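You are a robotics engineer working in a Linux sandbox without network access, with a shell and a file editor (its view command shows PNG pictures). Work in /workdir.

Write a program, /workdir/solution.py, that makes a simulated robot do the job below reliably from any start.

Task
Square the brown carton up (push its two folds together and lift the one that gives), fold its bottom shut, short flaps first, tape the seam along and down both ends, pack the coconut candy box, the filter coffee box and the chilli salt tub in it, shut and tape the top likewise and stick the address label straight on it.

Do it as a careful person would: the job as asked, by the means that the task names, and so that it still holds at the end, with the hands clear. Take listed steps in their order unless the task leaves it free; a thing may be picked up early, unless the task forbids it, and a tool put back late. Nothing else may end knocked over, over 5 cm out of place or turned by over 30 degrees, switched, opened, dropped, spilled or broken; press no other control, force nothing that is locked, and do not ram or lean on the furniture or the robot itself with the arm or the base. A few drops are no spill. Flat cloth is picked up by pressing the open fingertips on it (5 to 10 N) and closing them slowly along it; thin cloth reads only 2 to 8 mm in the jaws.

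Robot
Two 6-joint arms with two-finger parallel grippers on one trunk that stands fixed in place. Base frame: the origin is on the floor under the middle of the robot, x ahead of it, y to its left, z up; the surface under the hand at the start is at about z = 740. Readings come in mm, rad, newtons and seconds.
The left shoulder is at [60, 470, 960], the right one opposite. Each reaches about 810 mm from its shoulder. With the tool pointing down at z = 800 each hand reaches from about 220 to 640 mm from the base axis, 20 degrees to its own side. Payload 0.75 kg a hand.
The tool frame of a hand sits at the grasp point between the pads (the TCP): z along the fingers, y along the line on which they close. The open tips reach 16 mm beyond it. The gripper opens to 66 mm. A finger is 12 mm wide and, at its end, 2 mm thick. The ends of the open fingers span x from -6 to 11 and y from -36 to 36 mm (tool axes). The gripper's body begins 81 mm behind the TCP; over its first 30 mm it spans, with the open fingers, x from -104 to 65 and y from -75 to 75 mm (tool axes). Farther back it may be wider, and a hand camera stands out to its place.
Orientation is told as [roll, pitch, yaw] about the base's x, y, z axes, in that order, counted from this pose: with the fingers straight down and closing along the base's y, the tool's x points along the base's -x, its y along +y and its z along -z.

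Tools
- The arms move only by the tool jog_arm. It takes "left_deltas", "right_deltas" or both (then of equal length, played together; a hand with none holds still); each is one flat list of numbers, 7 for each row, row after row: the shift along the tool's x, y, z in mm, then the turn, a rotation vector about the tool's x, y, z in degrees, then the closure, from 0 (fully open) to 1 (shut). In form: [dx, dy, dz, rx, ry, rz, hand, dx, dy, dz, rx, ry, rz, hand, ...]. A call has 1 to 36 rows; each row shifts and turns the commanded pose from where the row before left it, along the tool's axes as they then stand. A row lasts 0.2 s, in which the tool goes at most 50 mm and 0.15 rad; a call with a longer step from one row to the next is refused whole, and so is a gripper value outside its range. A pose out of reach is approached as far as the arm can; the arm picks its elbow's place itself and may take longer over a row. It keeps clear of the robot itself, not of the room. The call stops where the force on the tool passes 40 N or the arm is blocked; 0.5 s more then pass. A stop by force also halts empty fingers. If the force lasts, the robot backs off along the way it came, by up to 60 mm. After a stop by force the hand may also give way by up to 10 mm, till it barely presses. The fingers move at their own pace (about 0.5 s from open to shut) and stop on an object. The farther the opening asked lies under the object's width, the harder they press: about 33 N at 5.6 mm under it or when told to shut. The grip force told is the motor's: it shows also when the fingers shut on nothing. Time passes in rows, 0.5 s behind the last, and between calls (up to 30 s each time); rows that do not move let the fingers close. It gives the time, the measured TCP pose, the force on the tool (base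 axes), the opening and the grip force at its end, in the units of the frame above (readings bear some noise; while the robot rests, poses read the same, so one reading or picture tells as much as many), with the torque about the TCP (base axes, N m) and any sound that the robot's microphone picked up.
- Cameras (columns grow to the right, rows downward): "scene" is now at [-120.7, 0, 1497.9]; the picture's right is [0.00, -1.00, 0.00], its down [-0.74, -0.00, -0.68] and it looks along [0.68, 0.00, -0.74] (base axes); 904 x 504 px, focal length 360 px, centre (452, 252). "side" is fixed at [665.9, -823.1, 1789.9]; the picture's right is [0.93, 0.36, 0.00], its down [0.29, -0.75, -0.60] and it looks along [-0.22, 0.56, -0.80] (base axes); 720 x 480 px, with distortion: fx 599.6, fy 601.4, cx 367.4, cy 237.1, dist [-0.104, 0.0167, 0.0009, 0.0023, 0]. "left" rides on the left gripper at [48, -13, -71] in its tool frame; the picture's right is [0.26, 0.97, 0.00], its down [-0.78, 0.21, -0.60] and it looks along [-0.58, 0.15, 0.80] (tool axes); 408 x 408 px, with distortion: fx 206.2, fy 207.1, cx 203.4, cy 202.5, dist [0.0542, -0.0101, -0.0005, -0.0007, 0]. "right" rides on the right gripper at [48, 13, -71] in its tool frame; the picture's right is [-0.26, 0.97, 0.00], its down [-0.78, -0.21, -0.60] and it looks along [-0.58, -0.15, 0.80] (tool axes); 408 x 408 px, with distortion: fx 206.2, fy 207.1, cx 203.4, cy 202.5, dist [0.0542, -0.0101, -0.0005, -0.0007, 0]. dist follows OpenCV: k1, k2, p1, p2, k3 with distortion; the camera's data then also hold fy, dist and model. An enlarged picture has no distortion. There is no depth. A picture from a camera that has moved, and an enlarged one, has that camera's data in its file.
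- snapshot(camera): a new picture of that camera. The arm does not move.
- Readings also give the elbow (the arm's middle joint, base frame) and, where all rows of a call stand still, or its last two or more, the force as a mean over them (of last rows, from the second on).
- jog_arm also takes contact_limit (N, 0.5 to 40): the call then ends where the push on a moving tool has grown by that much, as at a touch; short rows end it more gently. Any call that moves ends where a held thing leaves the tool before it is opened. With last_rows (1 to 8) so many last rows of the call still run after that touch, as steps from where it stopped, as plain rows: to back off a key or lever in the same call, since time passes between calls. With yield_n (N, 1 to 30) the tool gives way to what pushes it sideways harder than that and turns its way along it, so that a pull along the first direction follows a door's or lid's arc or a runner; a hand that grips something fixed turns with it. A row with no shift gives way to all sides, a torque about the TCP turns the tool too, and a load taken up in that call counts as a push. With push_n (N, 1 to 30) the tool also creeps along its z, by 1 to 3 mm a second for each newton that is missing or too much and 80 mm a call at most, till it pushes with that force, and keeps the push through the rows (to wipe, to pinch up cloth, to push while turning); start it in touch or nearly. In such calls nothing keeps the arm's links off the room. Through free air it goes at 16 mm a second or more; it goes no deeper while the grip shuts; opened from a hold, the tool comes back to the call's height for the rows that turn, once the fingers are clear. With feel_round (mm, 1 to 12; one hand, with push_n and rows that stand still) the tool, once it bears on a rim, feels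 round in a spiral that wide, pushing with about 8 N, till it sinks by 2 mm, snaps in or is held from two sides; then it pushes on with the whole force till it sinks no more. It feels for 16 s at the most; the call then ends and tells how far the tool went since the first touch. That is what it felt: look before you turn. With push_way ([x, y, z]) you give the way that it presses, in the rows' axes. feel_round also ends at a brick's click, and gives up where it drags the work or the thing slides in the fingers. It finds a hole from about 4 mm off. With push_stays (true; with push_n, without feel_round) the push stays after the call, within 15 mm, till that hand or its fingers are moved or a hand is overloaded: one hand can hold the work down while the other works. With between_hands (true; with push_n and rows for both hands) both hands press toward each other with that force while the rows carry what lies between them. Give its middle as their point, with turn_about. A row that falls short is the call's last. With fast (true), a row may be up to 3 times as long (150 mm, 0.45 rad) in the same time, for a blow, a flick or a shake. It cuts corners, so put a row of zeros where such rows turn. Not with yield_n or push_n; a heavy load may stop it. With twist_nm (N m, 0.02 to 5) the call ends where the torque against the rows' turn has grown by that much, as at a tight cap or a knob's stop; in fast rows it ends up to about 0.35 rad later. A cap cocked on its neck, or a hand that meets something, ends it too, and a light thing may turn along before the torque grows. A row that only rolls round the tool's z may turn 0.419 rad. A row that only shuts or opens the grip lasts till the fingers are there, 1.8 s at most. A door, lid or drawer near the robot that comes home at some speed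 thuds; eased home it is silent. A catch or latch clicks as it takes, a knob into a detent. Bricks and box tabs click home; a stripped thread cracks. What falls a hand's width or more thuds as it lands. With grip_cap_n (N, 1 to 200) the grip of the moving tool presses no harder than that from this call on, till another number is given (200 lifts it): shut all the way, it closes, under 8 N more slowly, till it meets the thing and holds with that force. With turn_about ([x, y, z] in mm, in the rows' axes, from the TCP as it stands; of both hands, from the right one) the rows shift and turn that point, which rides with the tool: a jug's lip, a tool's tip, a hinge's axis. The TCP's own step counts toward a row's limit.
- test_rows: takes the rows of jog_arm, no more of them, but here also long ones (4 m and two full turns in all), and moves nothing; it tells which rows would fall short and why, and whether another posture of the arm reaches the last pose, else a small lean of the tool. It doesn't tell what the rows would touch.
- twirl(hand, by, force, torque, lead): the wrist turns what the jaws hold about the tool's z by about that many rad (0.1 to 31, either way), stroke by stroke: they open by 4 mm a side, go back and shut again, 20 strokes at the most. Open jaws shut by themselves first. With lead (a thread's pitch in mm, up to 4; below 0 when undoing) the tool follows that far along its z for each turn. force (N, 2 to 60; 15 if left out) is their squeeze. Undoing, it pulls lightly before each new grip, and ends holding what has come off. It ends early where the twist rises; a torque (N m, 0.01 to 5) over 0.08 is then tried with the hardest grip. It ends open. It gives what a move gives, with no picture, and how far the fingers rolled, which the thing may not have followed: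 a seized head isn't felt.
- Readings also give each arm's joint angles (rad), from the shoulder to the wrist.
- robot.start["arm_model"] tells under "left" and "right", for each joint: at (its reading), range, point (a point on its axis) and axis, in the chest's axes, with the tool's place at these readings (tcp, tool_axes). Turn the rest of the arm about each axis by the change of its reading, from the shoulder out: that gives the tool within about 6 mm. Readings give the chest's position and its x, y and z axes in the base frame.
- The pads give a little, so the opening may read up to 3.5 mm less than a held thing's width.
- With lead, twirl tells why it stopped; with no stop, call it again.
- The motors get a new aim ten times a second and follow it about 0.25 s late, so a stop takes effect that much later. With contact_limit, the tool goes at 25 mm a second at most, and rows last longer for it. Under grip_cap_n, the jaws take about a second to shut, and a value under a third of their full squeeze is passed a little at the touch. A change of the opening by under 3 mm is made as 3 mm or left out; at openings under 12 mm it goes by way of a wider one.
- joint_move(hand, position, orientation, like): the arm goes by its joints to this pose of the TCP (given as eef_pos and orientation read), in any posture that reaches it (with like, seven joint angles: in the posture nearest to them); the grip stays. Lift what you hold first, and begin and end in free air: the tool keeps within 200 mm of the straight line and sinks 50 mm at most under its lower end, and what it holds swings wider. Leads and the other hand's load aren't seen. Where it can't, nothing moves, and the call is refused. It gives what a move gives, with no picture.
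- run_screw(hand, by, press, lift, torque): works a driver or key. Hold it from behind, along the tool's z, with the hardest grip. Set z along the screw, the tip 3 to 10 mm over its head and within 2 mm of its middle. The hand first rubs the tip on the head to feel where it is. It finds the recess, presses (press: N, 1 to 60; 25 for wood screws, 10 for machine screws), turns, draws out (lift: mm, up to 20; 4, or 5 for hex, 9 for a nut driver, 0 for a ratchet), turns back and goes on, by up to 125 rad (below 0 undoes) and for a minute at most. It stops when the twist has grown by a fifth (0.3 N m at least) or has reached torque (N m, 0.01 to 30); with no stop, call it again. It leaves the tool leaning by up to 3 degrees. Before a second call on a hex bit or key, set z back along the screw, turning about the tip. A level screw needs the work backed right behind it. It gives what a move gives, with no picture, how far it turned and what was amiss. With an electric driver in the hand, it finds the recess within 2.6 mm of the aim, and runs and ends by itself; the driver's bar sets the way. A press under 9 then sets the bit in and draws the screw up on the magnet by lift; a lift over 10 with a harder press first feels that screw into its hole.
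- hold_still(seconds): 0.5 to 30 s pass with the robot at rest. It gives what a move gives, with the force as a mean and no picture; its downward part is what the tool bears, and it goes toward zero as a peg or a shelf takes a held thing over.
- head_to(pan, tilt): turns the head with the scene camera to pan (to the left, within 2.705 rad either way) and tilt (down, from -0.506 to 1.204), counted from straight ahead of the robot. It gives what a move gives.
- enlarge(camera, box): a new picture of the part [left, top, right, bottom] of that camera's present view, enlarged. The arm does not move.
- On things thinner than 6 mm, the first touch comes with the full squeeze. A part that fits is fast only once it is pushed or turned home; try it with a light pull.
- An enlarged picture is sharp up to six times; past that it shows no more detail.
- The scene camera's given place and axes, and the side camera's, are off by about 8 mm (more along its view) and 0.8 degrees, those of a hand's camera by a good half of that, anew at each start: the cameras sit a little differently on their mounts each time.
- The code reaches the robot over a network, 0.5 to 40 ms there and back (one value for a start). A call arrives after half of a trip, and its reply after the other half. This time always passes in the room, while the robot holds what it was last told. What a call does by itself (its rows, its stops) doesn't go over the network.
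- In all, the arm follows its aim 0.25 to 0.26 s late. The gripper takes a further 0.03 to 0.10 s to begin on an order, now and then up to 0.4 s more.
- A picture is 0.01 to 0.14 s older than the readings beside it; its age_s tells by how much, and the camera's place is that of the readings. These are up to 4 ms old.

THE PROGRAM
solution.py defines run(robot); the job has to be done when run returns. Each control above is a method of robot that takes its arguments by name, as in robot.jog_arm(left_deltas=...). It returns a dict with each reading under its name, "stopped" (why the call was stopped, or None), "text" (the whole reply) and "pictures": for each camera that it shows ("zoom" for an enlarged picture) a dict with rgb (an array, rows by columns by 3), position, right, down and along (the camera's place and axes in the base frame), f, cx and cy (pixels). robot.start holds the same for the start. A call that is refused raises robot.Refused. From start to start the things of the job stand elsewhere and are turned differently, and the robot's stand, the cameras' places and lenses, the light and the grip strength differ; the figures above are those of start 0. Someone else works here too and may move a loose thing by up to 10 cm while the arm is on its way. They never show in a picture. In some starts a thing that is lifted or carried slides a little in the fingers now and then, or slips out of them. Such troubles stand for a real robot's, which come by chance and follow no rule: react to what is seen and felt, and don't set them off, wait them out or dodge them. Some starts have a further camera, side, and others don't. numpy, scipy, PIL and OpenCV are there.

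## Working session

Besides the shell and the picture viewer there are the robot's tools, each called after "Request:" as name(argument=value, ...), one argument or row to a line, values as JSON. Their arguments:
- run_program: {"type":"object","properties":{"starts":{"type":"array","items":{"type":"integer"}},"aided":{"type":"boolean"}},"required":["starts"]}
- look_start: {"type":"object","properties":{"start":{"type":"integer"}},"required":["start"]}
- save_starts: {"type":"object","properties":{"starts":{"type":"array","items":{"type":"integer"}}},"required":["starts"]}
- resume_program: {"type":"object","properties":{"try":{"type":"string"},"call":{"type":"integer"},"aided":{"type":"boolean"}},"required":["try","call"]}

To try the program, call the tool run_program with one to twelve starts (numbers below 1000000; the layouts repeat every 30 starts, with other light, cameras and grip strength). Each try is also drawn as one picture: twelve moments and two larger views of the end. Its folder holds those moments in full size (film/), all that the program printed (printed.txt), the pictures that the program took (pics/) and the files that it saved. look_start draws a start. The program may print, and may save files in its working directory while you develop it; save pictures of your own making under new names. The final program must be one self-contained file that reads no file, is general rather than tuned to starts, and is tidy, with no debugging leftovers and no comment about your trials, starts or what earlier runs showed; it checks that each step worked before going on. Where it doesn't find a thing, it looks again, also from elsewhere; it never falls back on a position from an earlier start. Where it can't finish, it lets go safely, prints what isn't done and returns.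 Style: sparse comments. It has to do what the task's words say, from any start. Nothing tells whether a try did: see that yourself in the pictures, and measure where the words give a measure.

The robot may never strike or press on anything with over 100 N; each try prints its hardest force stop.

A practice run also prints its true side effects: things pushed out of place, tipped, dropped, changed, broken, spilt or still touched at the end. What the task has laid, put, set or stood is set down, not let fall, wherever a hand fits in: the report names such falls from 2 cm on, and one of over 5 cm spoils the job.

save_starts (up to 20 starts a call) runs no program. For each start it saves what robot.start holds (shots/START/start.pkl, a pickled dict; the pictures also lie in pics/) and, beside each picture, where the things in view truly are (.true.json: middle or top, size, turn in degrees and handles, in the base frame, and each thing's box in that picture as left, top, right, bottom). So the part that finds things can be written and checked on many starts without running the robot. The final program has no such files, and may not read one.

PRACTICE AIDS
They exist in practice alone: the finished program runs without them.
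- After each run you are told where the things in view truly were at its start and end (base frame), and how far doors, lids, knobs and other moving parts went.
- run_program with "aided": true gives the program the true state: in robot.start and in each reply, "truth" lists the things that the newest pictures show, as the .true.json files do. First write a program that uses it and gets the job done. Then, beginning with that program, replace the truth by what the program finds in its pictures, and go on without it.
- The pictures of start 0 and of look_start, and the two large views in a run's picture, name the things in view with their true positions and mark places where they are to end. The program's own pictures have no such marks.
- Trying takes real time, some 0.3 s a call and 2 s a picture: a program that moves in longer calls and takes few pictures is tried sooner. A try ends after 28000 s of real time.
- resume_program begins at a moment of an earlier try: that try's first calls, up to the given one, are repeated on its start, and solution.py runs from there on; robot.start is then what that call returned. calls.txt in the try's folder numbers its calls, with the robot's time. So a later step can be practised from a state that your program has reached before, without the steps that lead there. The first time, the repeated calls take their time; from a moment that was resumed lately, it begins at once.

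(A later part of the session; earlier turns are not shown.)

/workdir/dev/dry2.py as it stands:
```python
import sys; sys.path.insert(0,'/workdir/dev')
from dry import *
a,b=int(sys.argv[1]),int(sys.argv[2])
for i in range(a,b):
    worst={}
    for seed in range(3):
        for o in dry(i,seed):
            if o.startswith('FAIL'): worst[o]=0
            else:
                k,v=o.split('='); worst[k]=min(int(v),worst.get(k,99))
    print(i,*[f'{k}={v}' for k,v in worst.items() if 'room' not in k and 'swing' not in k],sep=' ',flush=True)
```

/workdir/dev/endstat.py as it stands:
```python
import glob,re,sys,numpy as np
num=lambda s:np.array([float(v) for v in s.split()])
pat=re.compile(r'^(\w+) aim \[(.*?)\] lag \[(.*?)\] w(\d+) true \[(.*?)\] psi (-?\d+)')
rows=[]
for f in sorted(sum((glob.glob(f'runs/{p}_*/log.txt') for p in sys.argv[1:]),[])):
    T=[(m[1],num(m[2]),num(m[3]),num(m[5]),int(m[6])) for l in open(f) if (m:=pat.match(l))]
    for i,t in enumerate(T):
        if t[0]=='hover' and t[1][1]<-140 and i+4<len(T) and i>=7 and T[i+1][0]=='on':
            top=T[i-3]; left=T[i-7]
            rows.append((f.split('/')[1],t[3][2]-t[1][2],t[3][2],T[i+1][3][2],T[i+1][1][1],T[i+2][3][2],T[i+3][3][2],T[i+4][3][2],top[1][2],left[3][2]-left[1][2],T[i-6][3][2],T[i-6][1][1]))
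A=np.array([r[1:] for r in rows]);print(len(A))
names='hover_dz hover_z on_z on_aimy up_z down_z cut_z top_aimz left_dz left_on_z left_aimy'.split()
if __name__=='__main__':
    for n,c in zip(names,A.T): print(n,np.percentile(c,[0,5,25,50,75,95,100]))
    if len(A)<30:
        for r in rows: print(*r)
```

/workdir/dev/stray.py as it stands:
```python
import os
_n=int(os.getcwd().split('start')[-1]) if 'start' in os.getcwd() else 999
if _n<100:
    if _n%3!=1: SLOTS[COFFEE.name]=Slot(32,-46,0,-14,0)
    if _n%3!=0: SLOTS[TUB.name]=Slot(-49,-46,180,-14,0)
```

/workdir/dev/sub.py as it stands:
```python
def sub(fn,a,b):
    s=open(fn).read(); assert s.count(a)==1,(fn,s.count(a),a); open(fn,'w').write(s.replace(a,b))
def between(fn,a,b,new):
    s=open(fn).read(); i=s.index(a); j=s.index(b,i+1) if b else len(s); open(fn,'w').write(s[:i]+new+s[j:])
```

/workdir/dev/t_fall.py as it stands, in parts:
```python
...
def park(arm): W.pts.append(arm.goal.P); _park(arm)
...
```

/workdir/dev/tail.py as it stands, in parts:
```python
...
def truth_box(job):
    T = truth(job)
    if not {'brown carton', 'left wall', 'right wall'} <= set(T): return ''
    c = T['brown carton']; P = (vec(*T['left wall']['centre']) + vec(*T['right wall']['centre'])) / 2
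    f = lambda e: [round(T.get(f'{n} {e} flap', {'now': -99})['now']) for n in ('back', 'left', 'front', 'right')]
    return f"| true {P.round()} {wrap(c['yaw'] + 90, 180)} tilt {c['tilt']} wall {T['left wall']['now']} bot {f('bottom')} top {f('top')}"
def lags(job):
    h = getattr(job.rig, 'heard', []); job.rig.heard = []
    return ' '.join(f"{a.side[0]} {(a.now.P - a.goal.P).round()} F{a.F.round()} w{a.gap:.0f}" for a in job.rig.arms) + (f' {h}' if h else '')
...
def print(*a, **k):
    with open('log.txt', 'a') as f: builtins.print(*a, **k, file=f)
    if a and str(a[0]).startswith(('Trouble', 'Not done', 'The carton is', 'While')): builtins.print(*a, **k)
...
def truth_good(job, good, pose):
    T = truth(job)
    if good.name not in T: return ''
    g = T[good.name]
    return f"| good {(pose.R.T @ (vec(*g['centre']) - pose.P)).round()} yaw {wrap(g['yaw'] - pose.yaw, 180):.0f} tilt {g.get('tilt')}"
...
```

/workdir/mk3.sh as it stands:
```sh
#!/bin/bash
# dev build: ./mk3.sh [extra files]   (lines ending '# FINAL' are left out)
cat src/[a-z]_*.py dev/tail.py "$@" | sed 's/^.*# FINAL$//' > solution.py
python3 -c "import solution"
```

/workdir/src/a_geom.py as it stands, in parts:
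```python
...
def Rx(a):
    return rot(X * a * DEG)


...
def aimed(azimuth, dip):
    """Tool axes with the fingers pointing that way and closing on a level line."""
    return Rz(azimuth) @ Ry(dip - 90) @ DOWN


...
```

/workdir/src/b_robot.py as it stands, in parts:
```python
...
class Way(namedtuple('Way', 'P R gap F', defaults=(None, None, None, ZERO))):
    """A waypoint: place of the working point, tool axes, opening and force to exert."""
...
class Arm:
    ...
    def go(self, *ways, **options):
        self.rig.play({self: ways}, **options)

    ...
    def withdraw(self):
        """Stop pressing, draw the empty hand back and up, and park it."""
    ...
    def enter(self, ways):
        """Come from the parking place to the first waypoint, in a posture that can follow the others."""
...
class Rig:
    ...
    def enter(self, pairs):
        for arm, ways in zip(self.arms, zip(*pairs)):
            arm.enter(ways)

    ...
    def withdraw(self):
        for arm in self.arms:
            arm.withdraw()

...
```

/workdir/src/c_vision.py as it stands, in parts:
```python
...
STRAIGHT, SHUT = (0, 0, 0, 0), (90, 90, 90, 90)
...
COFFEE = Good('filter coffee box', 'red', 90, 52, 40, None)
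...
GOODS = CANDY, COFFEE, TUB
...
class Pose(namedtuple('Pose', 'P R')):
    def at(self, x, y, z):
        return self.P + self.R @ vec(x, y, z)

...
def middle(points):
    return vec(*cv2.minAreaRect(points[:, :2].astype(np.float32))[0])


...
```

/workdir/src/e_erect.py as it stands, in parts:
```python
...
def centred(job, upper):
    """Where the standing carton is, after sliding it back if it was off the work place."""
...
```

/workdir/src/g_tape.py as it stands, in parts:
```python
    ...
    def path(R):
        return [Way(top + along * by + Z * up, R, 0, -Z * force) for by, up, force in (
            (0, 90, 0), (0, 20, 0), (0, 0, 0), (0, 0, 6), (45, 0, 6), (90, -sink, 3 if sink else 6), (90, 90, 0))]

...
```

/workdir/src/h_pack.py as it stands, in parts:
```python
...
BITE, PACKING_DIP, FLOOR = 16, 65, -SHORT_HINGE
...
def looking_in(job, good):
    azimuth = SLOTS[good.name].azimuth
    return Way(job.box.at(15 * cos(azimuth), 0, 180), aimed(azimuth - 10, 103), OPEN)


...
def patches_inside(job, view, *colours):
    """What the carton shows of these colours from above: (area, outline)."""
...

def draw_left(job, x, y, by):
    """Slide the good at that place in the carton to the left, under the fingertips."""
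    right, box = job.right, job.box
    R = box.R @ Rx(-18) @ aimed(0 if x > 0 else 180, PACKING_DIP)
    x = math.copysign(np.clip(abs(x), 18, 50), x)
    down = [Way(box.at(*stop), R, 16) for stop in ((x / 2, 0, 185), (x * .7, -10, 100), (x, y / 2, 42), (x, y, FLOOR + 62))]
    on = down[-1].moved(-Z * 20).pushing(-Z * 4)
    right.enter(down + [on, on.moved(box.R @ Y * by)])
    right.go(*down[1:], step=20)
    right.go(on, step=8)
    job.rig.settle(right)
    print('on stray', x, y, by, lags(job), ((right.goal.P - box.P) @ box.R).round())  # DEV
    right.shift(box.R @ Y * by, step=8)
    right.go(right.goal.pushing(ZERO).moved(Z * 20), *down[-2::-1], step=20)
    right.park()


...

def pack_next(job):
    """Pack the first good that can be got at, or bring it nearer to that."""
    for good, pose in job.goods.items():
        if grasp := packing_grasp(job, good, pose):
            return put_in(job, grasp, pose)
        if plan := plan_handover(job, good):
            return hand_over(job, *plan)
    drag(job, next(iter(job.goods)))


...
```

Request:
run_program(
  starts=[204,199,169,3,4,5],
  aided=true,
)

```text
start 204: the program ran to its end; ended at 890 s after 744 calls; force stops 0; side effects: none; picture: runs/109_start204/film.png
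truly, at the start (base frame, mm): brown carton middle [436.0, -91.0, 742.0], turned -89.0 degrees; coconut candy box middle [429.0, 98.0, 757.0], turned 16.0 degrees; brown carton inside top [391.0, -92.0, 823.0], turned -89.0 degrees; filter coffee box middle [434.0, 245.0, 760.0], turned -141.0 degrees; chilli salt tub middle [316.0, 316.0, 763.0], turned 62.0 degrees; address label middle [587.0, 222.0, 815.0], turned -111.0 degrees; brown carton left bottom flap middle [348.0, -63.0, 748.0], turned to 0.0 degrees (shut 90.0, open 0.0); brown carton front bottom flap middle [344.0, -93.0, 742.0], turned to 0.0 degrees (shut 90.0, open 0.0); brown carton left wall middle [435.0, -61.0, 748.0], turned to 2.0 degrees (shut 90.0, open 0.0); brown carton back bottom flap middle [347.0, -253.0, 751.0], turned to 0.0 degrees (shut 90.0, open 0.0); brown carton left top flap middle [523.0, -60.0, 748.0], turned to 0.0 degrees (shut 90.0, open 0.0); brown carton front top flap middle [527.0, -90.0, 742.0], turned to 0.0 degrees (shut 90.0, open 0.0); brown carton back wall middle [438.0, -251.0, 751.0], turned to 178.0 degrees (shut 90.0, open 0.0); brown carton right bottom flap middle [352.0, -283.0, 745.0], turned to -0.0 degrees (shut 90.0, open 0.0); brown carton right wall middle [439.0, -282.0, 745.0], turned to 2.0 degrees (shut 90.0, open 0.0); brown carton back top flap middle [530.0, -250.0, 751.0], turned to 0.0 degrees (shut 90.0, open 0.0)
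truly, at the end (base frame, mm): brown carton middle [436.0, -217.0, 792.0], turned -92.0 degrees; coconut candy box middle [373.0, -159.0, 764.0], turned -1.0 degrees; brown carton inside top [354.0, -215.0, 748.0], turned -92.0 degrees; filter coffee box middle [389.0, -226.0, 765.0], turned 178.0 degrees; chilli salt tub middle [301.0, -222.0, 768.0], turned -118.0 degrees; address label middle [317.0, -213.0, 845.0], turned 178.0 degrees; brown carton right top flap middle [352.0, -286.0, 838.0], turned to 92.1 degrees (shut 90.0, open 0.0); brown carton front top flap middle [395.0, -216.0, 843.0], turned to 90.3 degrees (shut 90.0, open 0.0); brown carton back top flap middle [313.0, -213.0, 843.0], turned to 90.3 degrees (shut 90.0, open 0.0); brown carton right wall middle [351.0, -326.0, 792.0], turned to 90.2 degrees (shut 90.0, open 0.0); brown carton left top flap middle [356.0, -143.0, 839.0], turned to 90.0 degrees (shut 90.0, open 0.0)
truly, parts that move: brown carton left bottom flap turns from 90 (shut) to 0 (open) degrees: 0 at the start, 0 to 107.1 on the way, 89.7 at the end; brown carton front bottom flap turns from 90 (shut) to 0 (open) degrees: 0 at the start, 0 to 90.3 on the way, 90 at the end; brown carton left wall turns from 90 (shut) to 0 (open) degrees: 2 at the start, 2 to 135 on the way, 90.2 at the end; brown carton back bottom flap turns from 90 (shut) to 0 (open) degrees: 0 at the start, 0 to 90.6 on the way, 90 at the end; brown carton left top flap turns from 90 (shut) to 0 (open) degrees: 0 at the start, 0 to 106.2 on the way, 90 at the end; brown carton front top flap turns from 90 (shut) to 0 (open) degrees: 0 at the start, -0.5 to 90.5 on the way, 90.3 at the end; brown carton back wall turns from 90 (shut) to 0 (open) degrees: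 178 at the start, 45 to 178 on the way, 89.8 at the end; brown carton right bottom flap turns from 90 (shut) to 0 (open) degrees: -0 at the start, -0 to 156.9 on the way, 89.7 at the end
The carton is packed, taped and labelled.

start 199: the program ran to its end; ended at 836 s after 685 calls; force stops 0; side effects: none; picture: runs/109_start199/film.png
truly, at the start (base frame, mm): brown carton middle [357.0, -113.0, 742.0], turned -100.0 degrees; coconut candy box middle [553.0, 45.0, 757.0], turned -179.0 degrees; brown carton inside top [313.0, -106.0, 823.0], turned -100.0 degrees; filter coffee box middle [340.0, 293.0, 760.0], turned -140.0 degrees; chilli salt tub middle [398.0, 83.0, 763.0], turned -168.0 degrees; address label middle [559.0, 162.0, 815.0], turned -78.0 degrees; label feeder middle [585.0, 167.0, 777.0], turned -78.0 degrees; brown carton left wall middle [362.0, -83.0, 748.0], turned to 2.0 degrees (shut 90.0, open 0.0); brown carton left bottom flap middle [276.0, -69.0, 748.0], turned to 0.0 degrees (shut 90.0, open 0.0); brown carton front bottom flap middle [267.0, -98.0, 742.0], turned to 0.0 degrees (shut 90.0, open 0.0); brown carton back wall middle [330.0, -271.0, 751.0], turned to 178.0 degrees (shut 90.0, open 0.0); brown carton left top flap middle [448.0, -98.0, 748.0], turned to 0.0 degrees (shut 90.0, open 0.0); brown carton back bottom flap middle [240.0, -255.0, 751.0], turned to 0.0 degrees (shut 90.0, open 0.0); brown carton front top flap middle [447.0, -128.0, 742.0], turned to 0.0 degrees (shut 90.0, open 0.0); brown carton right wall middle [325.0, -301.0, 745.0], turned to 2.0 degrees (shut 90.0, open 0.0); brown carton back top flap middle [420.0, -286.0, 751.0], turned to 0.0 degrees (shut 90.0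, open 0.0)
truly, at the end (base frame, mm): brown carton middle [440.0, -221.0, 792.0], turned -96.0 degrees; coconut candy box middle [382.0, -152.0, 764.0], turned 171.0 degrees; brown carton inside top [359.0, -212.0, 748.0], turned -96.0 degrees; filter coffee box middle [391.0, -225.0, 766.0], turned 175.0 degrees; chilli salt tub middle [308.0, -205.0, 766.0], turned -24.0 degrees; address label middle [320.0, -203.0, 845.0], turned 174.0 degrees; brown carton right top flap middle [353.0, -280.0, 838.0], turned to 91.4 degrees (shut 90.0, open 0.0); brown carton front top flap middle [400.0, -216.0, 843.0], turned to 90.3 degrees (shut 90.0, open 0.0); brown carton back top flap middle [319.0, -202.0, 843.0], turned to 90.3 degrees (shut 90.0, open 0.0); brown carton right wall middle [347.0, -320.0, 792.0], turned to 91.7 degrees (shut 90.0, open 0.0); red tape gun middle [428.0, -513.0, 769.0], turned 12.0 degrees; brown carton left top flap middle [366.0, -138.0, 839.0], turned to 90.0 degrees (shut 90.0, open 0.0)
truly, parts that move: brown carton left wall turns from 90 (shut) to 0 (open) degrees: 2 at the start, 2 to 135 on the way, 91.7 at the end; brown carton left bottom flap turns from 90 (shut) to 0 (open) degrees: 0 at the start, 0 to 104.6 on the way, 89.7 at the end; brown carton front bottom flap turns from 90 (shut) to 0 (open) degrees: 0 at the start, 0 to 90.3 on the way, 90 at the end; brown carton back wall turns from 90 (shut) to 0 (open) degrees: 178 at the start, 45 to 178 on the way, 88.3 at the end; brown carton left top flap turns from 90 (shut) to 0 (open) degrees: 0 at the start, -1.3 to 104.8 on the way, 90 at the end; brown carton back bottom flap turns from 90 (shut) to 0 (open) degrees: 0 at the start, 0 to 90.7 on the way, 90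 at the end; brown carton front top flap turns from 90 (shut) to 0 (open) degrees: 0 at the start, -1.5 to 90.4 on the way, 90.3 at the end; brown carton right wall turns from 90 (shut) to 0 (open) degrees: 2 at the start, 2 to 135 on the way, 91.7 at the end
The carton is packed, taped and labelled.

start 169: the program ran to its end; ended at 859 s after 700 calls; force stops 0; side effects: none; picture: runs/109_start169/film.png
truly, at the start (base frame, mm): brown carton middle [357.0, -113.0, 742.0], turned -100.0 degrees; coconut candy box middle [553.0, 45.0, 757.0], turned -179.0 degrees; brown carton inside top [313.0, -106.0, 823.0], turned -100.0 degrees; filter coffee box middle [340.0, 293.0, 760.0], turned -140.0 degrees; chilli salt tub middle [398.0, 83.0, 763.0], turned -168.0 degrees; address label middle [559.0, 162.0, 815.0], turned -78.0 degrees; brown carton left wall middle [362.0, -83.0, 748.0], turned to 2.0 degrees (shut 90.0, open 0.0); brown carton left bottom flap middle [276.0, -69.0, 748.0], turned to 0.0 degrees (shut 90.0, open 0.0); brown carton front bottom flap middle [267.0, -98.0, 742.0], turned to 0.0 degrees (shut 90.0, open 0.0); brown carton back wall middle [330.0, -271.0, 751.0], turned to 178.0 degrees (shut 90.0, open 0.0); brown carton back bottom flap middle [240.0, -255.0, 751.0], turned to 0.0 degrees (shut 90.0, open 0.0); brown carton left top flap middle [448.0, -98.0, 748.0], turned to 0.0 degrees (shut 90.0, open 0.0); brown carton front top flap middle [447.0, -128.0, 742.0], turned to 0.0 degrees (shut 90.0, open 0.0); brown carton right wall middle [325.0, -301.0, 745.0], turned to 2.0 degrees (shut 90.0, open 0.0); brown carton back top flap middle [420.0, -286.0, 751.0], turned to 0.0 degrees (shut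 90.0, open 0.0); brown carton right bottom flap middle [239.0, -286.0, 745.0], turned to -0.0 degrees (shut 90.0, open 0.0)
truly, at the end (base frame, mm): brown carton middle [440.0, -216.0, 792.0], turned -95.0 degrees; coconut candy box middle [381.0, -147.0, 764.0], turned 174.0 degrees; brown carton inside top [358.0, -209.0, 748.0], turned -95.0 degrees; filter coffee box middle [390.0, -220.0, 766.0], turned 177.0 degrees; chilli salt tub middle [306.0, -206.0, 768.0], turned -23.0 degrees; address label middle [319.0, -201.0, 845.0], turned 175.0 degrees; brown carton right top flap middle [353.0, -277.0, 839.0], turned to 90.7 degrees (shut 90.0, open 0.0); brown carton front top flap middle [399.0, -212.0, 843.0], turned to 90.2 degrees (shut 90.0, open 0.0); brown carton back top flap middle [318.0, -200.0, 843.0], turned to 90.3 degrees (shut 90.0, open 0.0); brown carton right wall middle [348.0, -318.0, 792.0], turned to 91.6 degrees (shut 90.0, open 0.0); red tape gun middle [429.0, -511.0, 769.0], turned 13.0 degrees; brown carton left top flap middle [364.0, -135.0, 839.0], turned to 90.0 degrees (shut 90.0, open 0.0)
truly, parts that move: brown carton left wall turns from 90 (shut) to 0 (open) degrees: 2 at the start, 2 to 135 on the way, 91.6 at the end; brown carton left bottom flap turns from 90 (shut) to 0 (open) degrees: 0 at the start, 0 to 105.4 on the way, 89.7 at the end; brown carton front bottom flap turns from 90 (shut) to 0 (open) degrees: 0 at the start, 0 to 90.3 on the way, 90 at the end; brown carton back wall turns from 90 (shut) to 0 (open) degrees: 178 at the start, 45 to 178 on the way, 88.4 at the end; brown carton back bottom flap turns from 90 (shut) to 0 (open) degrees: 0 at the start, 0 to 90.8 on the way, 90 at the end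; brown carton left top flap turns from 90 (shut) to 0 (open) degrees: 0 at the start, -2.5 to 104.7 on the way, 90 at the end; brown carton front top flap turns from 90 (shut) to 0 (open) degrees: 0 at the start, -1.9 to 90.3 on the way, 90.2 at the end; brown carton right wall turns from 90 (shut) to 0 (open) degrees: 2 at the start, 2 to 135 on the way, 91.6 at the end
The carton is packed, taped and labelled.

start 3: the program ran to its end; ended at 1004 s after 858 calls; force stops 0; side effects: none; picture: runs/109_start3/film.png
truly, at the start (base frame, mm): brown carton middle [445.0, -114.0, 742.0], turned -63.0 degrees; coconut candy box middle [481.0, 100.0, 757.0], turned 166.0 degrees; brown carton inside top [405.0, -134.0, 823.0], turned -63.0 degrees; filter coffee box middle [428.0, 319.0, 760.0], turned -73.0 degrees; chilli salt tub middle [354.0, 140.0, 763.0], turned -51.0 degrees; address label middle [552.0, 235.0, 815.0], turned -103.0 degrees; brown carton left bottom flap middle [354.0, -126.0, 748.0], turned to 0.0 degrees (shut 90.0, open 0.0); brown carton front bottom flap middle [364.0, -155.0, 742.0], turned to 0.0 degrees (shut 90.0, open 0.0); brown carton left wall middle [432.0, -87.0, 748.0], turned to 2.0 degrees (shut 90.0, open 0.0); brown carton back bottom flap middle [436.0, -298.0, 751.0], turned to 0.0 degrees (shut 90.0, open 0.0); brown carton left top flap middle [510.0, -48.0, 748.0], turned to 0.0 degrees (shut 90.0, open 0.0); label feeder middle [577.0, 229.0, 777.0], turned -103.0 degrees; brown carton front top flap middle [527.0, -73.0, 742.0], turned to 0.0 degrees (shut 90.0, open 0.0); brown carton back wall middle [517.0, -257.0, 751.0], turned to 178.0 degrees (shut 90.0, open 0.0); brown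 carton right bottom flap middle [453.0, -323.0, 745.0], turned to -0.0 degrees (shut 90.0, open 0.0); brown carton right wall middle [531.0, -284.0, 745.0], turned to 2.0 degrees (shut 90.0, open 0.0)
truly, at the end (base frame, mm): brown carton middle [446.0, -237.0, 792.0], turned -92.0 degrees; coconut candy box middle [382.0, -182.0, 764.0], turned 177.0 degrees; brown carton inside top [365.0, -234.0, 748.0], turned -92.0 degrees; filter coffee box middle [397.0, -277.0, 767.0], turned -4.0 degrees; chilli salt tub middle [311.0, -237.0, 768.0], turned 131.0 degrees; address label middle [552.0, 235.0, 815.0], turned -103.0 degrees; brown carton right top flap middle [364.0, -303.0, 848.0], turned to 78.0 degrees (shut 90.0, open 0.0); brown carton front top flap middle [447.0, -237.0, 884.0], turned to -1.0 degrees (shut 90.0, open 0.0); brown carton back top flap middle [284.0, -225.0, 884.0], turned to 1.0 degrees (shut 90.0, open 0.0); brown carton right wall middle [360.0, -343.0, 792.0], turned to 92.1 degrees (shut 90.0, open 0.0); brown carton left top flap middle [366.0, -155.0, 858.0], turned to 62.0 degrees (shut 90.0, open 0.0); brown carton back wall middle [283.0, -225.0, 792.0], turned to 87.9 degrees (shut 90.0, open 0.0); brown carton right bottom flap middle [364.0, -302.0, 745.0], turned to 89.7 degrees (shut 90.0, open 0.0); red tape gun middle [534.0, -445.0, 769.0], turned 2.0 degrees
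truly, parts that move: brown carton left bottom flap turns from 90 (shut) to 0 (open) degrees: 0 at the start, 0 to 105.7 on the way, 89.7 at the end; brown carton front bottom flap turns from 90 (shut) to 0 (open) degrees: 0 at the start, 0 to 90.3 on the way, 90 at the end; brown carton left wall turns from 90 (shut) to 0 (open) degrees: 2 at the start, 2 to 135 on the way, 92.1 at the end; brown carton back bottom flap turns from 90 (shut) to 0 (open) degrees: 0 at the start, 0 to 90.7 on the way, 90 at the end; brown carton left top flap turns from 90 (shut) to 0 (open) degrees: 0 at the start, 0 to 104.5 on the way, 62 at the end; brown carton front top flap turns from 90 (shut) to 0 (open) degrees: 0 at the start, -3 to 1.7 on the way, -1 at the end; brown carton back wall turns from 90 (shut) to 0 (open) degrees: 178 at the start, 45 to 178 on the way, 87.9 at the end; brown carton right bottom flap turns from 90 (shut) to 0 (open) degrees: -0 at the start, -0 to 157 on the way, 89.7 at the end
Trouble packing the goods: the filter coffee box has been moved.
Trouble packing the goods: the chilli salt tub has slipped out of the fingers.
Trouble folding the top shut: the short flap did not crease.
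Trouble folding the top shut: the short flap did not crease.
Trouble folding the top shut: the short flap did not crease.
Trouble folding the top shut: the short flap did not crease.
Not done: folding the top shut, taping the top, sticking the label on.

start 4: the program ran to its end; ended at 982 s after 864 calls; force stops 1, the hardest at 45 N; side effects: none; picture: runs/109_start4/film.png
truly, at the start (base frame, mm): brown carton middle [392.0, -100.0, 742.0], turned -73.0 degrees; coconut candy box middle [481.0, 194.0, 757.0], turned 91.0 degrees; brown carton inside top [349.0, -113.0, 823.0], turned -73.0 degrees; filter coffee box middle [352.0, 166.0, 760.0], turned -31.0 degrees; chilli salt tub middle [423.0, 313.0, 763.0], turned -132.0 degrees; address label middle [592.0, 202.0, 815.0], turned -71.0 degrees; brown carton left wall middle [383.0, -71.0, 748.0], turned to 2.0 degrees (shut 90.0, open 0.0); brown carton left bottom flap middle [299.0, -97.0, 748.0], turned to 0.0 degrees (shut 90.0, open 0.0); brown carton front bottom flap middle [305.0, -127.0, 742.0], turned to 0.0 degrees (shut 90.0, open 0.0); brown carton left top flap middle [467.0, -46.0, 748.0], turned to 0.0 degrees (shut 90.0, open 0.0); brown carton front top flap middle [479.0, -73.0, 742.0], turned to 0.0 degrees (shut 90.0, open 0.0); brown carton back wall middle [439.0, -253.0, 751.0], turned to 178.0 degrees (shut 90.0, open 0.0); brown carton back bottom flap middle [351.0, -280.0, 751.0], turned to 0.0 degrees (shut 90.0, open 0.0); label feeder middle [617.0, 211.0, 777.0], turned -71.0 degrees; brown carton back top flap middle [526.0, -226.0, 751.0], turned to 0.0 degrees (shut 90.0, open 0.0)
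truly, at the end (base frame, mm): brown carton middle [447.0, -222.0, 792.0], turned -98.0 degrees; coconut candy box middle [390.0, -156.0, 764.0], turned -9.0 degrees; brown carton inside top [366.0, -211.0, 748.0], turned -98.0 degrees; filter coffee box middle [398.0, -219.0, 765.0], turned -9.0 degrees; chilli salt tub middle [313.0, -203.0, 767.0], turned 51.0 degrees; address label middle [592.0, 202.0, 815.0], turned -71.0 degrees; brown carton right top flap middle [350.0, -318.0, 880.0], turned to 1.4 degrees (shut 90.0, open 0.0); brown carton front top flap middle [446.0, -222.0, 884.0], turned to 0.4 degrees (shut 90.0, open 0.0); brown carton back top flap middle [309.0, -198.0, 876.0], turned to 36.3 degrees (shut 90.0, open 0.0); brown carton left top flap middle [382.0, -99.0, 880.0], turned to 1.5 degrees (shut 90.0, open 0.0)
truly, parts that move: brown carton left wall turns from 90 (shut) to 0 (open) degrees: 2 at the start, 2 to 135 on the way, 91.7 at the end; brown carton left bottom flap turns from 90 (shut) to 0 (open) degrees: 0 at the start, 0 to 108.1 on the way, 89.7 at the end; brown carton front bottom flap turns from 90 (shut) to 0 (open) degrees: 0 at the start, -1.5 to 90.3 on the way, 90 at the end; brown carton left top flap turns from 90 (shut) to 0 (open) degrees: 0 at the start, 0 to 1.5 on the way, 1.5 at the end; brown carton front top flap turns from 90 (shut) to 0 (open) degrees: 0 at the start, -0.8 to 1.2 on the way, 0.4 at the end; brown carton back wall turns from 90 (shut) to 0 (open) degrees: 178 at the start, 45 to 178 on the way, 88.3 at the end; brown carton back bottom flap turns from 90 (shut) to 0 (open) degrees: 0 at the start, -1.5 to 90.8 on the way, 90 at the end; brown carton back top flap turns from 90 (shut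) to 0 (open) degrees: 0 at the start, -0.2 to 71.2 on the way, 36.3 at the end
Trouble packing the goods: stopped in row 10 (right hand): the force on the tool passed its limit at 45 N (the readings are from after the stop); the commanded pose is now the measured one.
Trouble folding the top shut: stopped in row 10 (left hand): the arm was blocked (hand on something outside); the commanded pose is now the measured one.
Trouble folding the top shut: stopped in row 9 (left hand): the arm was blocked (hand on something outside); the commanded pose is now the measured one.
Trouble folding the top shut: stopped in row 10 (left hand): the arm was blocked (hand on something outside); the commanded pose is now the measured one.
Trouble folding the top shut: stopped in row 9 (left hand): the arm was blocked (hand on something outside); the commanded pose is now the measured one.
Not done: folding the top shut, taping the top, sticking the label on.

start 5: the program ran to its end; ended at 948 s after 822 calls; force stops 0; side effects: none; picture: runs/109_start5/film.png
truly, at the start (base frame, mm): brown carton middle [465.0, -88.0, 742.0], turned -93.0 degrees; coconut candy box middle [389.0, 104.0, 757.0], turned 87.0 degrees; brown carton inside top [421.0, -85.0, 823.0], turned -93.0 degrees; filter coffee box middle [293.0, 67.0, 760.0], turned 53.0 degrees; chilli salt tub middle [404.0, 270.0, 763.0], turned -19.0 degrees; address label middle [520.0, 193.0, 815.0], turned -67.0 degrees; label feeder middle [544.0, 204.0, 777.0], turned -67.0 degrees; brown carton front bottom flap middle [374.0, -82.0, 742.0], turned to 0.0 degrees (shut 90.0, open 0.0); brown carton left bottom flap middle [380.0, -53.0, 748.0], turned to 0.0 degrees (shut 90.0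, open 0.0); brown carton back bottom flap middle [365.0, -242.0, 751.0], turned to 0.0 degrees (shut 90.0, open 0.0); brown carton right bottom flap middle [368.0, -272.0, 745.0], turned to -0.0 degrees (shut 90.0, open 0.0); brown carton left wall middle [467.0, -57.0, 748.0], turned to 2.0 degrees (shut 90.0, open 0.0); brown carton back wall middle [457.0, -247.0, 751.0], turned to 178.0 degrees (shut 90.0, open 0.0); brown carton right wall middle [455.0, -277.0, 745.0], turned to 2.0 degrees (shut 90.0, open 0.0); brown carton left top flap middle [554.0, -62.0, 748.0], turned to 0.0 degrees (shut 90.0, open 0.0); brown carton front top flap middle [557.0, -93.0, 742.0], turned to 0.0 degrees (shut 90.0, open 0.0)
truly, at the end (base frame, mm): brown carton middle [449.0, -232.0, 792.0], turned -91.0 degrees; coconut candy box middle [389.0, -181.0, 764.0], turned -3.0 degrees; brown carton inside top [367.0, -230.0, 748.0], turned -91.0 degrees; filter coffee box middle [401.0, -269.0, 767.0], turned -1.0 degrees; chilli salt tub middle [317.0, -231.0, 767.0], turned -178.0 degrees; address label middle [520.0, 193.0, 815.0], turned -67.0 degrees; brown carton right top flap middle [366.0, -301.0, 848.0], turned to 78.0 degrees (shut 90.0, open 0.0); brown carton back top flap middle [286.0, -226.0, 884.0], turned to 1.1 degrees (shut 90.0, open 0.0); brown carton front top flap middle [449.0, -232.0, 884.0], turned to -0.2 degrees (shut 90.0, open 0.0); brown carton right wall middle [365.0, -341.0, 792.0], turned to 90.8 degrees (shut 90.0, open 0.0); brown carton left top flap middle [368.0, -153.0, 858.0], turned to 62.8 degrees (shut 90.0, open 0.0); brown carton back wall middle [285.0, -226.0, 792.0], turned to 89.2 degrees (shut 90.0, open 0.0); brown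 carton right bottom flap middle [366.0, -300.0, 745.0], turned to 89.7 degrees (shut 90.0, open 0.0); red tape gun middle [527.0, -537.0, 769.0], turned -15.0 degrees
truly, parts that move: brown carton front bottom flap turns from 90 (shut) to 0 (open) degrees: 0 at the start, 0 to 90.3 on the way, 90 at the end; brown carton left bottom flap turns from 90 (shut) to 0 (open) degrees: 0 at the start, 0 to 105.9 on the way, 89.7 at the end; brown carton back bottom flap turns from 90 (shut) to 0 (open) degrees: 0 at the start, 0 to 90.7 on the way, 90 at the end; brown carton right bottom flap turns from 90 (shut) to 0 (open) degrees: -0 at the start, -0 to 155.1 on the way, 89.7 at the end; brown carton left wall turns from 90 (shut) to 0 (open) degrees: 2 at the start, 2 to 135 on the way, 90.8 at the end; brown carton back wall turns from 90 (shut) to 0 (open) degrees: 178 at the start, 45 to 178 on the way, 89.2 at the end; brown carton right wall turns from 90 (shut) to 0 (open) degrees: 2 at the start, 2 to 135 on the way, 90.8 at the end; brown carton left top flap turns from 90 (shut) to 0 (open) degrees: 0 at the start, -3.3 to 106 on the way, 62.8 at the end
Trouble packing the goods: the coconut candy box is not well in the fingers.
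Trouble packing the goods: the chilli salt tub has slipped out of the fingers.
Trouble folding the top shut: the short flap did not crease.
Trouble folding the top shut: the short flap did not crease.
Trouble folding the top shut: the short flap did not crease.
Trouble folding the top shut: the short flap did not crease.
Not done: folding the top shut, taping the top, sticking the label on.
```

```bash
cd /workdir && for s in 204 199 169 3 4 5; do echo == $s; grep -h "rightmost\|on stray\|FAILED\|Trouble\|^carried\|inside" runs/109_start$s/log.txt | cut -c1-260 | head -16; done; python3 dev/endstat.py 109 | tail -10
```

```text
== 204
carried l [-2 1 -1] F[2 -1 1] w49 r [3 -1 -8] F[1 0 -2] w58 | good [-3 1 2] yaw 29 tilt 1 | true [360 -220 792] 0.0 tilt
carried l [1 0 -6] F[3 0 1] w62 r [0 0 0] F[0 -1 3] w49 | good [-15 -7 2] yaw 0 tilt 14 | true [360 -220 792] 0.0 tilt
carried l [-1 0 -1] F[2 -2 3] w51 r [2 0 -9] F[2 0 0] w62 | good [-4 0 -2] yaw 29 tilt 0 | true [360 -220 792] 0.0 tilt
carried l [1 0 -6] F[4 1 2] w64 r [0 0 0] F[1 2 3] w51 | good [2 -6 1] yaw 1 tilt 1 | true [361 -220 792] 1.0 tilt
carried l [0 0 0] F[1 -2 4] w53 r [1 1 -7] F[3 1 3] w64 | good [2 3 -6] yaw -89 tilt 1 | true [361 -220 792] 1.0 tilt
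carried l [1 0 -5] F[3 0 1] w66 r [1 1 0] F[4 0 3] w53 | good [-11 -4 -2] yaw 63 tilt 2 | true [358 -220 792] 0.0 tilt
rightmost -40.0 3 | good [14 52 -30] yaw 0 tilt 0 | good [32 -16 -28] yaw 0 tilt 5 | good [-56 -14 -25] yaw 64 tilt 5
== 199
carried l [-3 0 -3] F[1 -1 2] w51 r [3 -2 -8] F[2 -1 -1] w58 | good [-3 -3 -2] yaw 30 tilt 1 | true [366 -222 792] 1.0 tilt
carried l [0 -1 -6] F[2 0 1] w64 r [3 0 4] F[-5 -2 13] w51 | good [6 -2 5] yaw -1 tilt 1 | true [369 -220 792] 0.0 tilt
carried l [0 0 -5] F[1 0 0] w64 r [-1 0 0] F[2 0 2] w52 | good [-2 -1 0] yaw -17 tilt 1 | true [369 -220 792] 0.0 tilt
carried l [3 0 -11] F[3 -1 2] w17 r [1 7 8] F[-4 -3 11] w49 | good [-12 2 13] yaw -2 tilt 15 | true [369 -220 792] 0.0 tilt
rightmost -47.0 3 | good [14 55 -30] yaw -2 tilt 0 | good [33 -15 -28] yaw 2 tilt 5 | good [-53 -6 -27] yaw -16 tilt 0
== 169
carried l [-1 0 -2] F[1 0 1] w51 r [3 -1 -8] F[0 -1 -1] w58 | good [-2 -3 -2] yaw 30 tilt 0 | true [366 -220 792] 1.0 tilt
carried l [1 -1 -5] F[2 -1 1] w64 r [1 1 5] F[-3 -1 13] w51 | good [6 -2 5] yaw 0 tilt 1 | true [370 -220 792] 1.0 tilt
carried l [1 -1 -5] F[2 0 0] w64 r [-2 0 -1] F[1 0 3] w53 | good [-2 0 -2] yaw -18 tilt 2 | true [370 -220 792] 1.0 tilt
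carried l [3 0 -10] F[2 -1 0] w17 r [1 7 8] F[-2 1 10] w49 | good [-11 4 12] yaw -1 tilt 16 | true [370 -220 792] 1.0 tilt
rightmost -46.0 3 | good [15 59 -30] yaw 0 tilt 0 | good [33 -13 -28] yaw 4 tilt 5 | good [-52 -9 -26] yaw -17 tilt 5
== 3
carried l [-3 1 -2] F[1 -2 2] w49 r [3 -1 -7] F[1 -1 -1] w58 | good [-1 -2 3] yaw 29 tilt 0 | true [365 -222 792] 1.0 tilt
carried l [1 0 -5] F[2 0 1] w62 r [0 2 0] F[1 0 2] w49 | good [-14 -4 2] yaw -1 tilt 14 | true [365 -222 792] 1.0 tilt
Trouble packing the goods: the filter coffee box has been moved.
  FAILED call 417 t 506 l [0 0 0] F[1 1 3] w66 r [2 1 -8] F[5 0 3] w62 | true [365 -222 792] 1.0 tilt 90 wall 92.1 bot [90, 90, 90, 90] top [1, 0, 0, 0] ['pack_next:2082', 'hand_over:1993', 'pick:1941']
carried l [-1 1 0] F[1 0 2] w51 r [1 0 -8] F[2 0 2] w62 | good [-4 -4 -1] yaw 30 tilt 0 | true [365 -222 792] 1.0 tilt
carried l [1 -1 -6] F[4 -1 2] w64 r [1 0 4] F[-2 1 9] w51 | good [0 -4 4] yaw 0 tilt 14 | true [365 -222 792] 1.0 tilt
carried l [-2 -1 0] F[1 -1 3] w53 r [2 1 -6] F[3 1 2] w64 | good [-3 -4 -5] yaw -22 tilt 0 | true [365 -222 792] 1.0 tilt
carried l [1 -1 -6] F[0 0 -1] w66 r [0 0 0] F[-6 -12 0] w18 | good [57 274 -16] yaw -18 tilt 0 | true [365 -222 792] 1.0 tilt
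Trouble packing the goods: the chilli salt tub has slipped out of the fingers.
  FAILED call 516 t 606 l [1 -1 -6] F[0 -1 0] w66 r [2 2 9] F[5 14 -3] w66 | true [365 -222 792] 1.0 tilt 90 wall 92.1 bot [90, 90, 90, 90] top [1, 0, -1, 0] ['pack_next:2080', 'put_in:1976', 'go:280']
inside card 4830 [5500, 4680, 2290] | good [9 262 -31] yaw -18 tilt 0
carried l [1 -1 -5] F[0 0 1] w66 r [-1 0 0] F[2 0 3] w53 | good [-9 -4 -2] yaw -48 tilt 2 | true [362 -222 792] 1.0 tilt
rightmost -79.0 3 | good [12 47 -30] yaw 0 tilt 0 | good [32 -54 -27] yaw 0 tilt 0 | good [-54 -14 -25] yaw -46 tilt 5
on stray 38.05846338884344 -54.5200664820035 50.5200664820035 l [1 -1 -5] F[0 1 1] w66 r [-2 -1 0] F[-6 -2 10] w15 [38 -55 -3]
rightmost -75.0 3 | good [11 46 -30] yaw 1 tilt 0 | good [33 -52 -27] yaw 0 tilt 0 | good [-55 -14 -25] yaw -46 tilt 5
on stray 37.98379628340292 -51.440462601810026 47.440462601810026 l [5 0 -11] F[2 1 1] w66 r [-1 -3 0] F[-4 -1 9] w15 [38 -51 -3]
== 4
carried l [-2 3 -2] F[-4 7 4] w49 r [2 -1 -7] F[2 0 1] w58 | good [4 0 0] yaw 30 tilt 1 | true [372 -222 792] 1.0 tilt
carried l [3 -2 -7] F[2 -1 1] w62 r [0 1 -1] F[0 -1 2] w49 | good [-5 0 1] yaw 0 tilt 14 | true [372 -222 792] 1.0 tilt
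carried l [0 0 -1] F[0 -1 4] w51 r [1 1 -9] F[3 0 2] w62 | good [10 -1 -2] yaw 30 tilt 1 | true [372 -222 792] 1.0 tilt
carried l [1 -1 -5] F[2 0 2] w64 r [1 0 4] F[-4 -1 10] w51 | good [10 -1 5] yaw 0 tilt 1 | true [372 -222 792] 1.0 tilt
carried l [-1 -1 0] F[1 0 3] w53 r [2 2 -7] F[3 0 2] w64 | good [9 -2 -6] yaw 77 tilt 0 | true [372 -222 792] 1.0 tilt
carried l [1 -1 -6] F[2 0 1] w66 r [-1 3 10] F[-2 0 24] w53 | good [4 0 9] yaw 48 tilt 13 | true [372 -222 792] 1.0 tilt
rightmost -80.0 3 | good [22 50 -30] yaw 0 tilt 0 | good [42 -11 -28] yaw 0 tilt 4 | good [-45 -49 -24] yaw 45 tilt 0
on stray -43.63295634773005 -55.80032996714063 51.80032996714063 l [0 0 -5] F[2 0 2] w66 r [-1 -2 1] F[0 0 6] w16 [-44 -56 2]
rightmost -57.0 3 | good [22 50 -30] yaw 0 tilt 0 | good [42 -11 -28] yaw 0 tilt 4 | good [-40 -29 -24] yaw 64 tilt 9
on stray -38.79019645575624 -32.934709908898334 28.934709908898334 l [0 0 -5] F[1 -1 0] w66 r [0 -1 1] F[0 1 7] w17 [-39 -33 2]
rightmost -50.0 2 | good [22 50 -30] yaw 0 tilt 0 | good [42 -11 -28] yaw 0 tilt 4 | good [-36 -23 -25] yaw 70 tilt 6
Trouble packing the goods: stopped in row 10 (right hand): the force on the tool passed its limit at 45 N (the readings are from after the stop); the commanded pose is now the measured one.
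  FAILED call 557 t 671 l [0 0 -5] F[0 0 -1] w66 r [0 0 0] F[1 0 5] w20 | true [372 -222 792] 1.0 tilt 90 wall 91.6 bot [90, 90, 90, 90] top [18, 0, 0, 0] ['clear_right_end:2072', 'draw_left:2053', 'go:280']
rightmost -50.0 2 | good [22 50 -30] yaw 0 tilt 0 | good [42 -11 -28] yaw 0 tilt 4 | good [-36 -22 -25] yaw 70 tilt 6
on stray 18.0 -26.337264517594434 22.337264517594434 l [0 0 -5] F[0 0 0] w66 r [3 2 0] F[5 6 1] w15 [18 -26 23]
rightmost -49.0 2 | good [22 50 -30] yaw 0 tilt 0 | good [42 -10 -29] yaw 0 tilt 4 | good [-35 -20 -25] yaw 72 tilt 6
== 5
Trouble packing the goods: the coconut candy box is not well in the fingers.
  FAILED call 373 t 452 l [-3 3 -5] F[-6 8 2] w66 r [3 -2 -8] F[1 0 -1] w58 | true [366 -222 792] 1.0 tilt 90 wall 90.8 bot [90, 90, 90, 90] top [0, 0, 0, 0] ['pack_next:2082', 'hand_over:1993', 'pick:1949']
carried l [2 -1 -8] F[2 0 2] w66 r [0 1 -1] F[0 -1 1] w49 | good [-9 -4 2] yaw -1 tilt 13 | true [366 -222 792] 1.0 tilt
carried l [1 0 -7] F[2 0 0] w66 r [6 5 14] F[-11 -6 25] w51 | good [8 0 17] yaw -1 tilt 13 | true [371 -226 793] 3.0 tilt
carried l [0 -1 -1] F[1 -1 4] w53 r [2 2 -6] F[1 0 0] w64 | good [1 -4 -6] yaw 11 tilt 0 | true [371 -226 792] 3.0 tilt
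carried l [1 -1 -6] F[1 -1 0] w66 r [0 0 0] F[4 5 1] w0 ['thud'] | good [40 334 -11] yaw 20 tilt 0 | true [371 -226 792] 3.0 tilt
Trouble packing the goods: the chilli salt tub has slipped out of the fingers.
  FAILED call 476 t 558 l [1 -1 -6] F[0 0 0] w66 r [1 0 10] F[4 4 -5] w66 | true [371 -226 792] 3.0 tilt 90 wall 90.8 bot [90, 90, 90, 90] top [0, 0, 1, 0] ['pack_next:2080', 'put_in:1976', 'go:280']
inside card 4865 [5500, 4680, 2290] | good [5 286 -31] yaw 18 tilt 0
carried l [0 -1 -5] F[0 0 1] w66 r [0 0 11] F[-3 -2 25] w53 | good [-2 -5 9] yaw -5 tilt 14 | true [371 -226 792] 3.0 tilt
rightmost -116.0 3 | good [20 45 -30] yaw -2 tilt 0 | good [34 -49 -27] yaw -2 tilt 0 | good [-52 -55 -24] yaw -2 tilt 0
on stray -50.0 -91.5212256821559 87.5212256821559 l [0 -1 -5] F[1 1 0] w66 r [-1 0 0] F[2 3 3] w17 [-50 -92 3]
rightmost -75.0 3 | good [20 45 -30] yaw -1 tilt 0 | good [34 -48 -27] yaw -3 tilt 0 | good [-50 -7 -27] yaw 4 tilt 0
on stray 28.877348634482466 -51.26076119878326 47.26076119878326 l [6 -1 -12] F[3 1 2] w66 r [-2 -2 -1] F[-4 -3 9] w17 [29 -51 -3]
rightmost -71.0 3 | good [20 45 -30] yaw -2 tilt 0 | good [35 -45 -27] yaw -2 tilt 0 | good [-50 -8 -27] yaw 4 tilt 0
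on stray 29.59959330160298 -46.95393368743646 42.95393368743646 l [6 -1 -12] F[2 -2 1] w66 r [-2 -1 1] F[-3 0 16] w15 [30 -47 -5]
left_aimy [ 92.   92.   94.   95.  100.  102.4 104. ]
109_start169 6.0 31.0 15.0 -116.0 36.0 -11.0 -7.0 65.0 3.0 -14.0 95.0
109_start169 7.0 30.0 15.0 -117.0 34.0 -11.0 -5.0 63.0 5.0 -10.0 94.0
109_start199 9.0 34.0 18.0 -118.0 36.0 -11.0 -7.0 66.0 0.0 -14.0 94.0
109_start199 12.0 34.0 15.0 -119.0 35.0 -13.0 -7.0 63.0 4.0 -11.0 92.0
109_start204 7.0 30.0 13.0 -113.0 31.0 -15.0 -7.0 63.0 9.0 -5.0 104.0
109_start204 15.0 35.0 16.0 -116.0 35.0 -9.0 -5.0 61.0 13.0 -3.0 100.0
109_start3 10.0 32.0 13.0 -114.0 34.0 -13.0 -8.0 63.0 6.0 -11.0 96.0
109_start4 -3.0 31.0 16.0 -121.0 35.0 -12.0 -7.0 74.0 -5.0 -21.0 92.0
109_start5 5.0 30.0 15.0 -115.0 35.0 -12.0 -7.0 65.0 3.0 -12.0 100.0
```

```bash
cd /workdir && python3 - <<'E'
import sys; sys.path.insert(0,'dev')
from sub import *
h='src/h_pack.py'
between(h,'def draw_left(job, x, y, by):','def pack_next(job):','''def push_left(job, x, y):
    """Go down beside the good whose right edge is at that place in the carton, and push it to the middle."""
    right, box = job.right, job.box
    side = 1 if x > -10 else -1
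    x, y, R = side * np.clip(abs(x), 32, 50), max(y - 10, -104), box.R @ Rx(-20) @ aimed(90 - 90 * side, PACKING_DIP)
    stops = (x, 0, 185), (x, -10, 100), (x, y * .8, 42), (x, y, 15), (x, y, FLOOR + 25), (x, -44, FLOOR + 25), (x, -50, 42)
    ways = [Way(box.at(*stop), R, 0) for stop in stops]
    right.enter(ways)
    right.go(*ways[1:4], step=20)
    right.go(*ways[4:6], step=8)
    print('pushed', x, y, lags(job), truth_box(job))  # DEV
    right.go(ways[6], ways[1], ways[0], step=20)
    right.park()


def clear_right_end(job):
    """Look into the packed carton, and move what has strayed into the right short flap's sweep."""
    for _ in range(3):
        box = centred(job, STRAIGHT)
        outlines = [points for area, points in patches_inside(job, looking_in(job, COFFEE), 'green', 'warm') if area > 900]
        job.right.withdraw()
        x, y, _ = ((np.vstack([box.P, *outlines]) - box.P) @ box.R).T
        print('rightmost', y.min().round(), len(outlines), *[truth_good(job, g, box) for g in GOODS])  # DEV
        if y.min() > -51:
            return
        push_left(job, x[y < y.min() + 8].mean(), y.min())


''')
E
(timeout 560 python3 dev/dry2.py 6 10 > /tmp/d1.txt 2>&1 &  timeout 560 python3 dev/dry2.py 21 25 > /tmp/d2.txt 2>&1; wait); cut -c1-400 /tmp/d1.txt /tmp/d2.txt; echo 'LAST=8' > /tmp/last8.py; ./mk3.sh dev/stray.py /tmp/last8.py
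```

```text
6
7 3shut.crease/jump.r-jumpbox=6
8
9
21
22
23 3shut.crease/jump.r-jumpbox=5
24 1square_up.withdraw.r-things=-3 1square_up.crack.r-things=-12 1square_up.square.r-things=1 3shut.crease/jump.r-jumpbox=5 7shut.crease/jump.r-jumpbox=7
```

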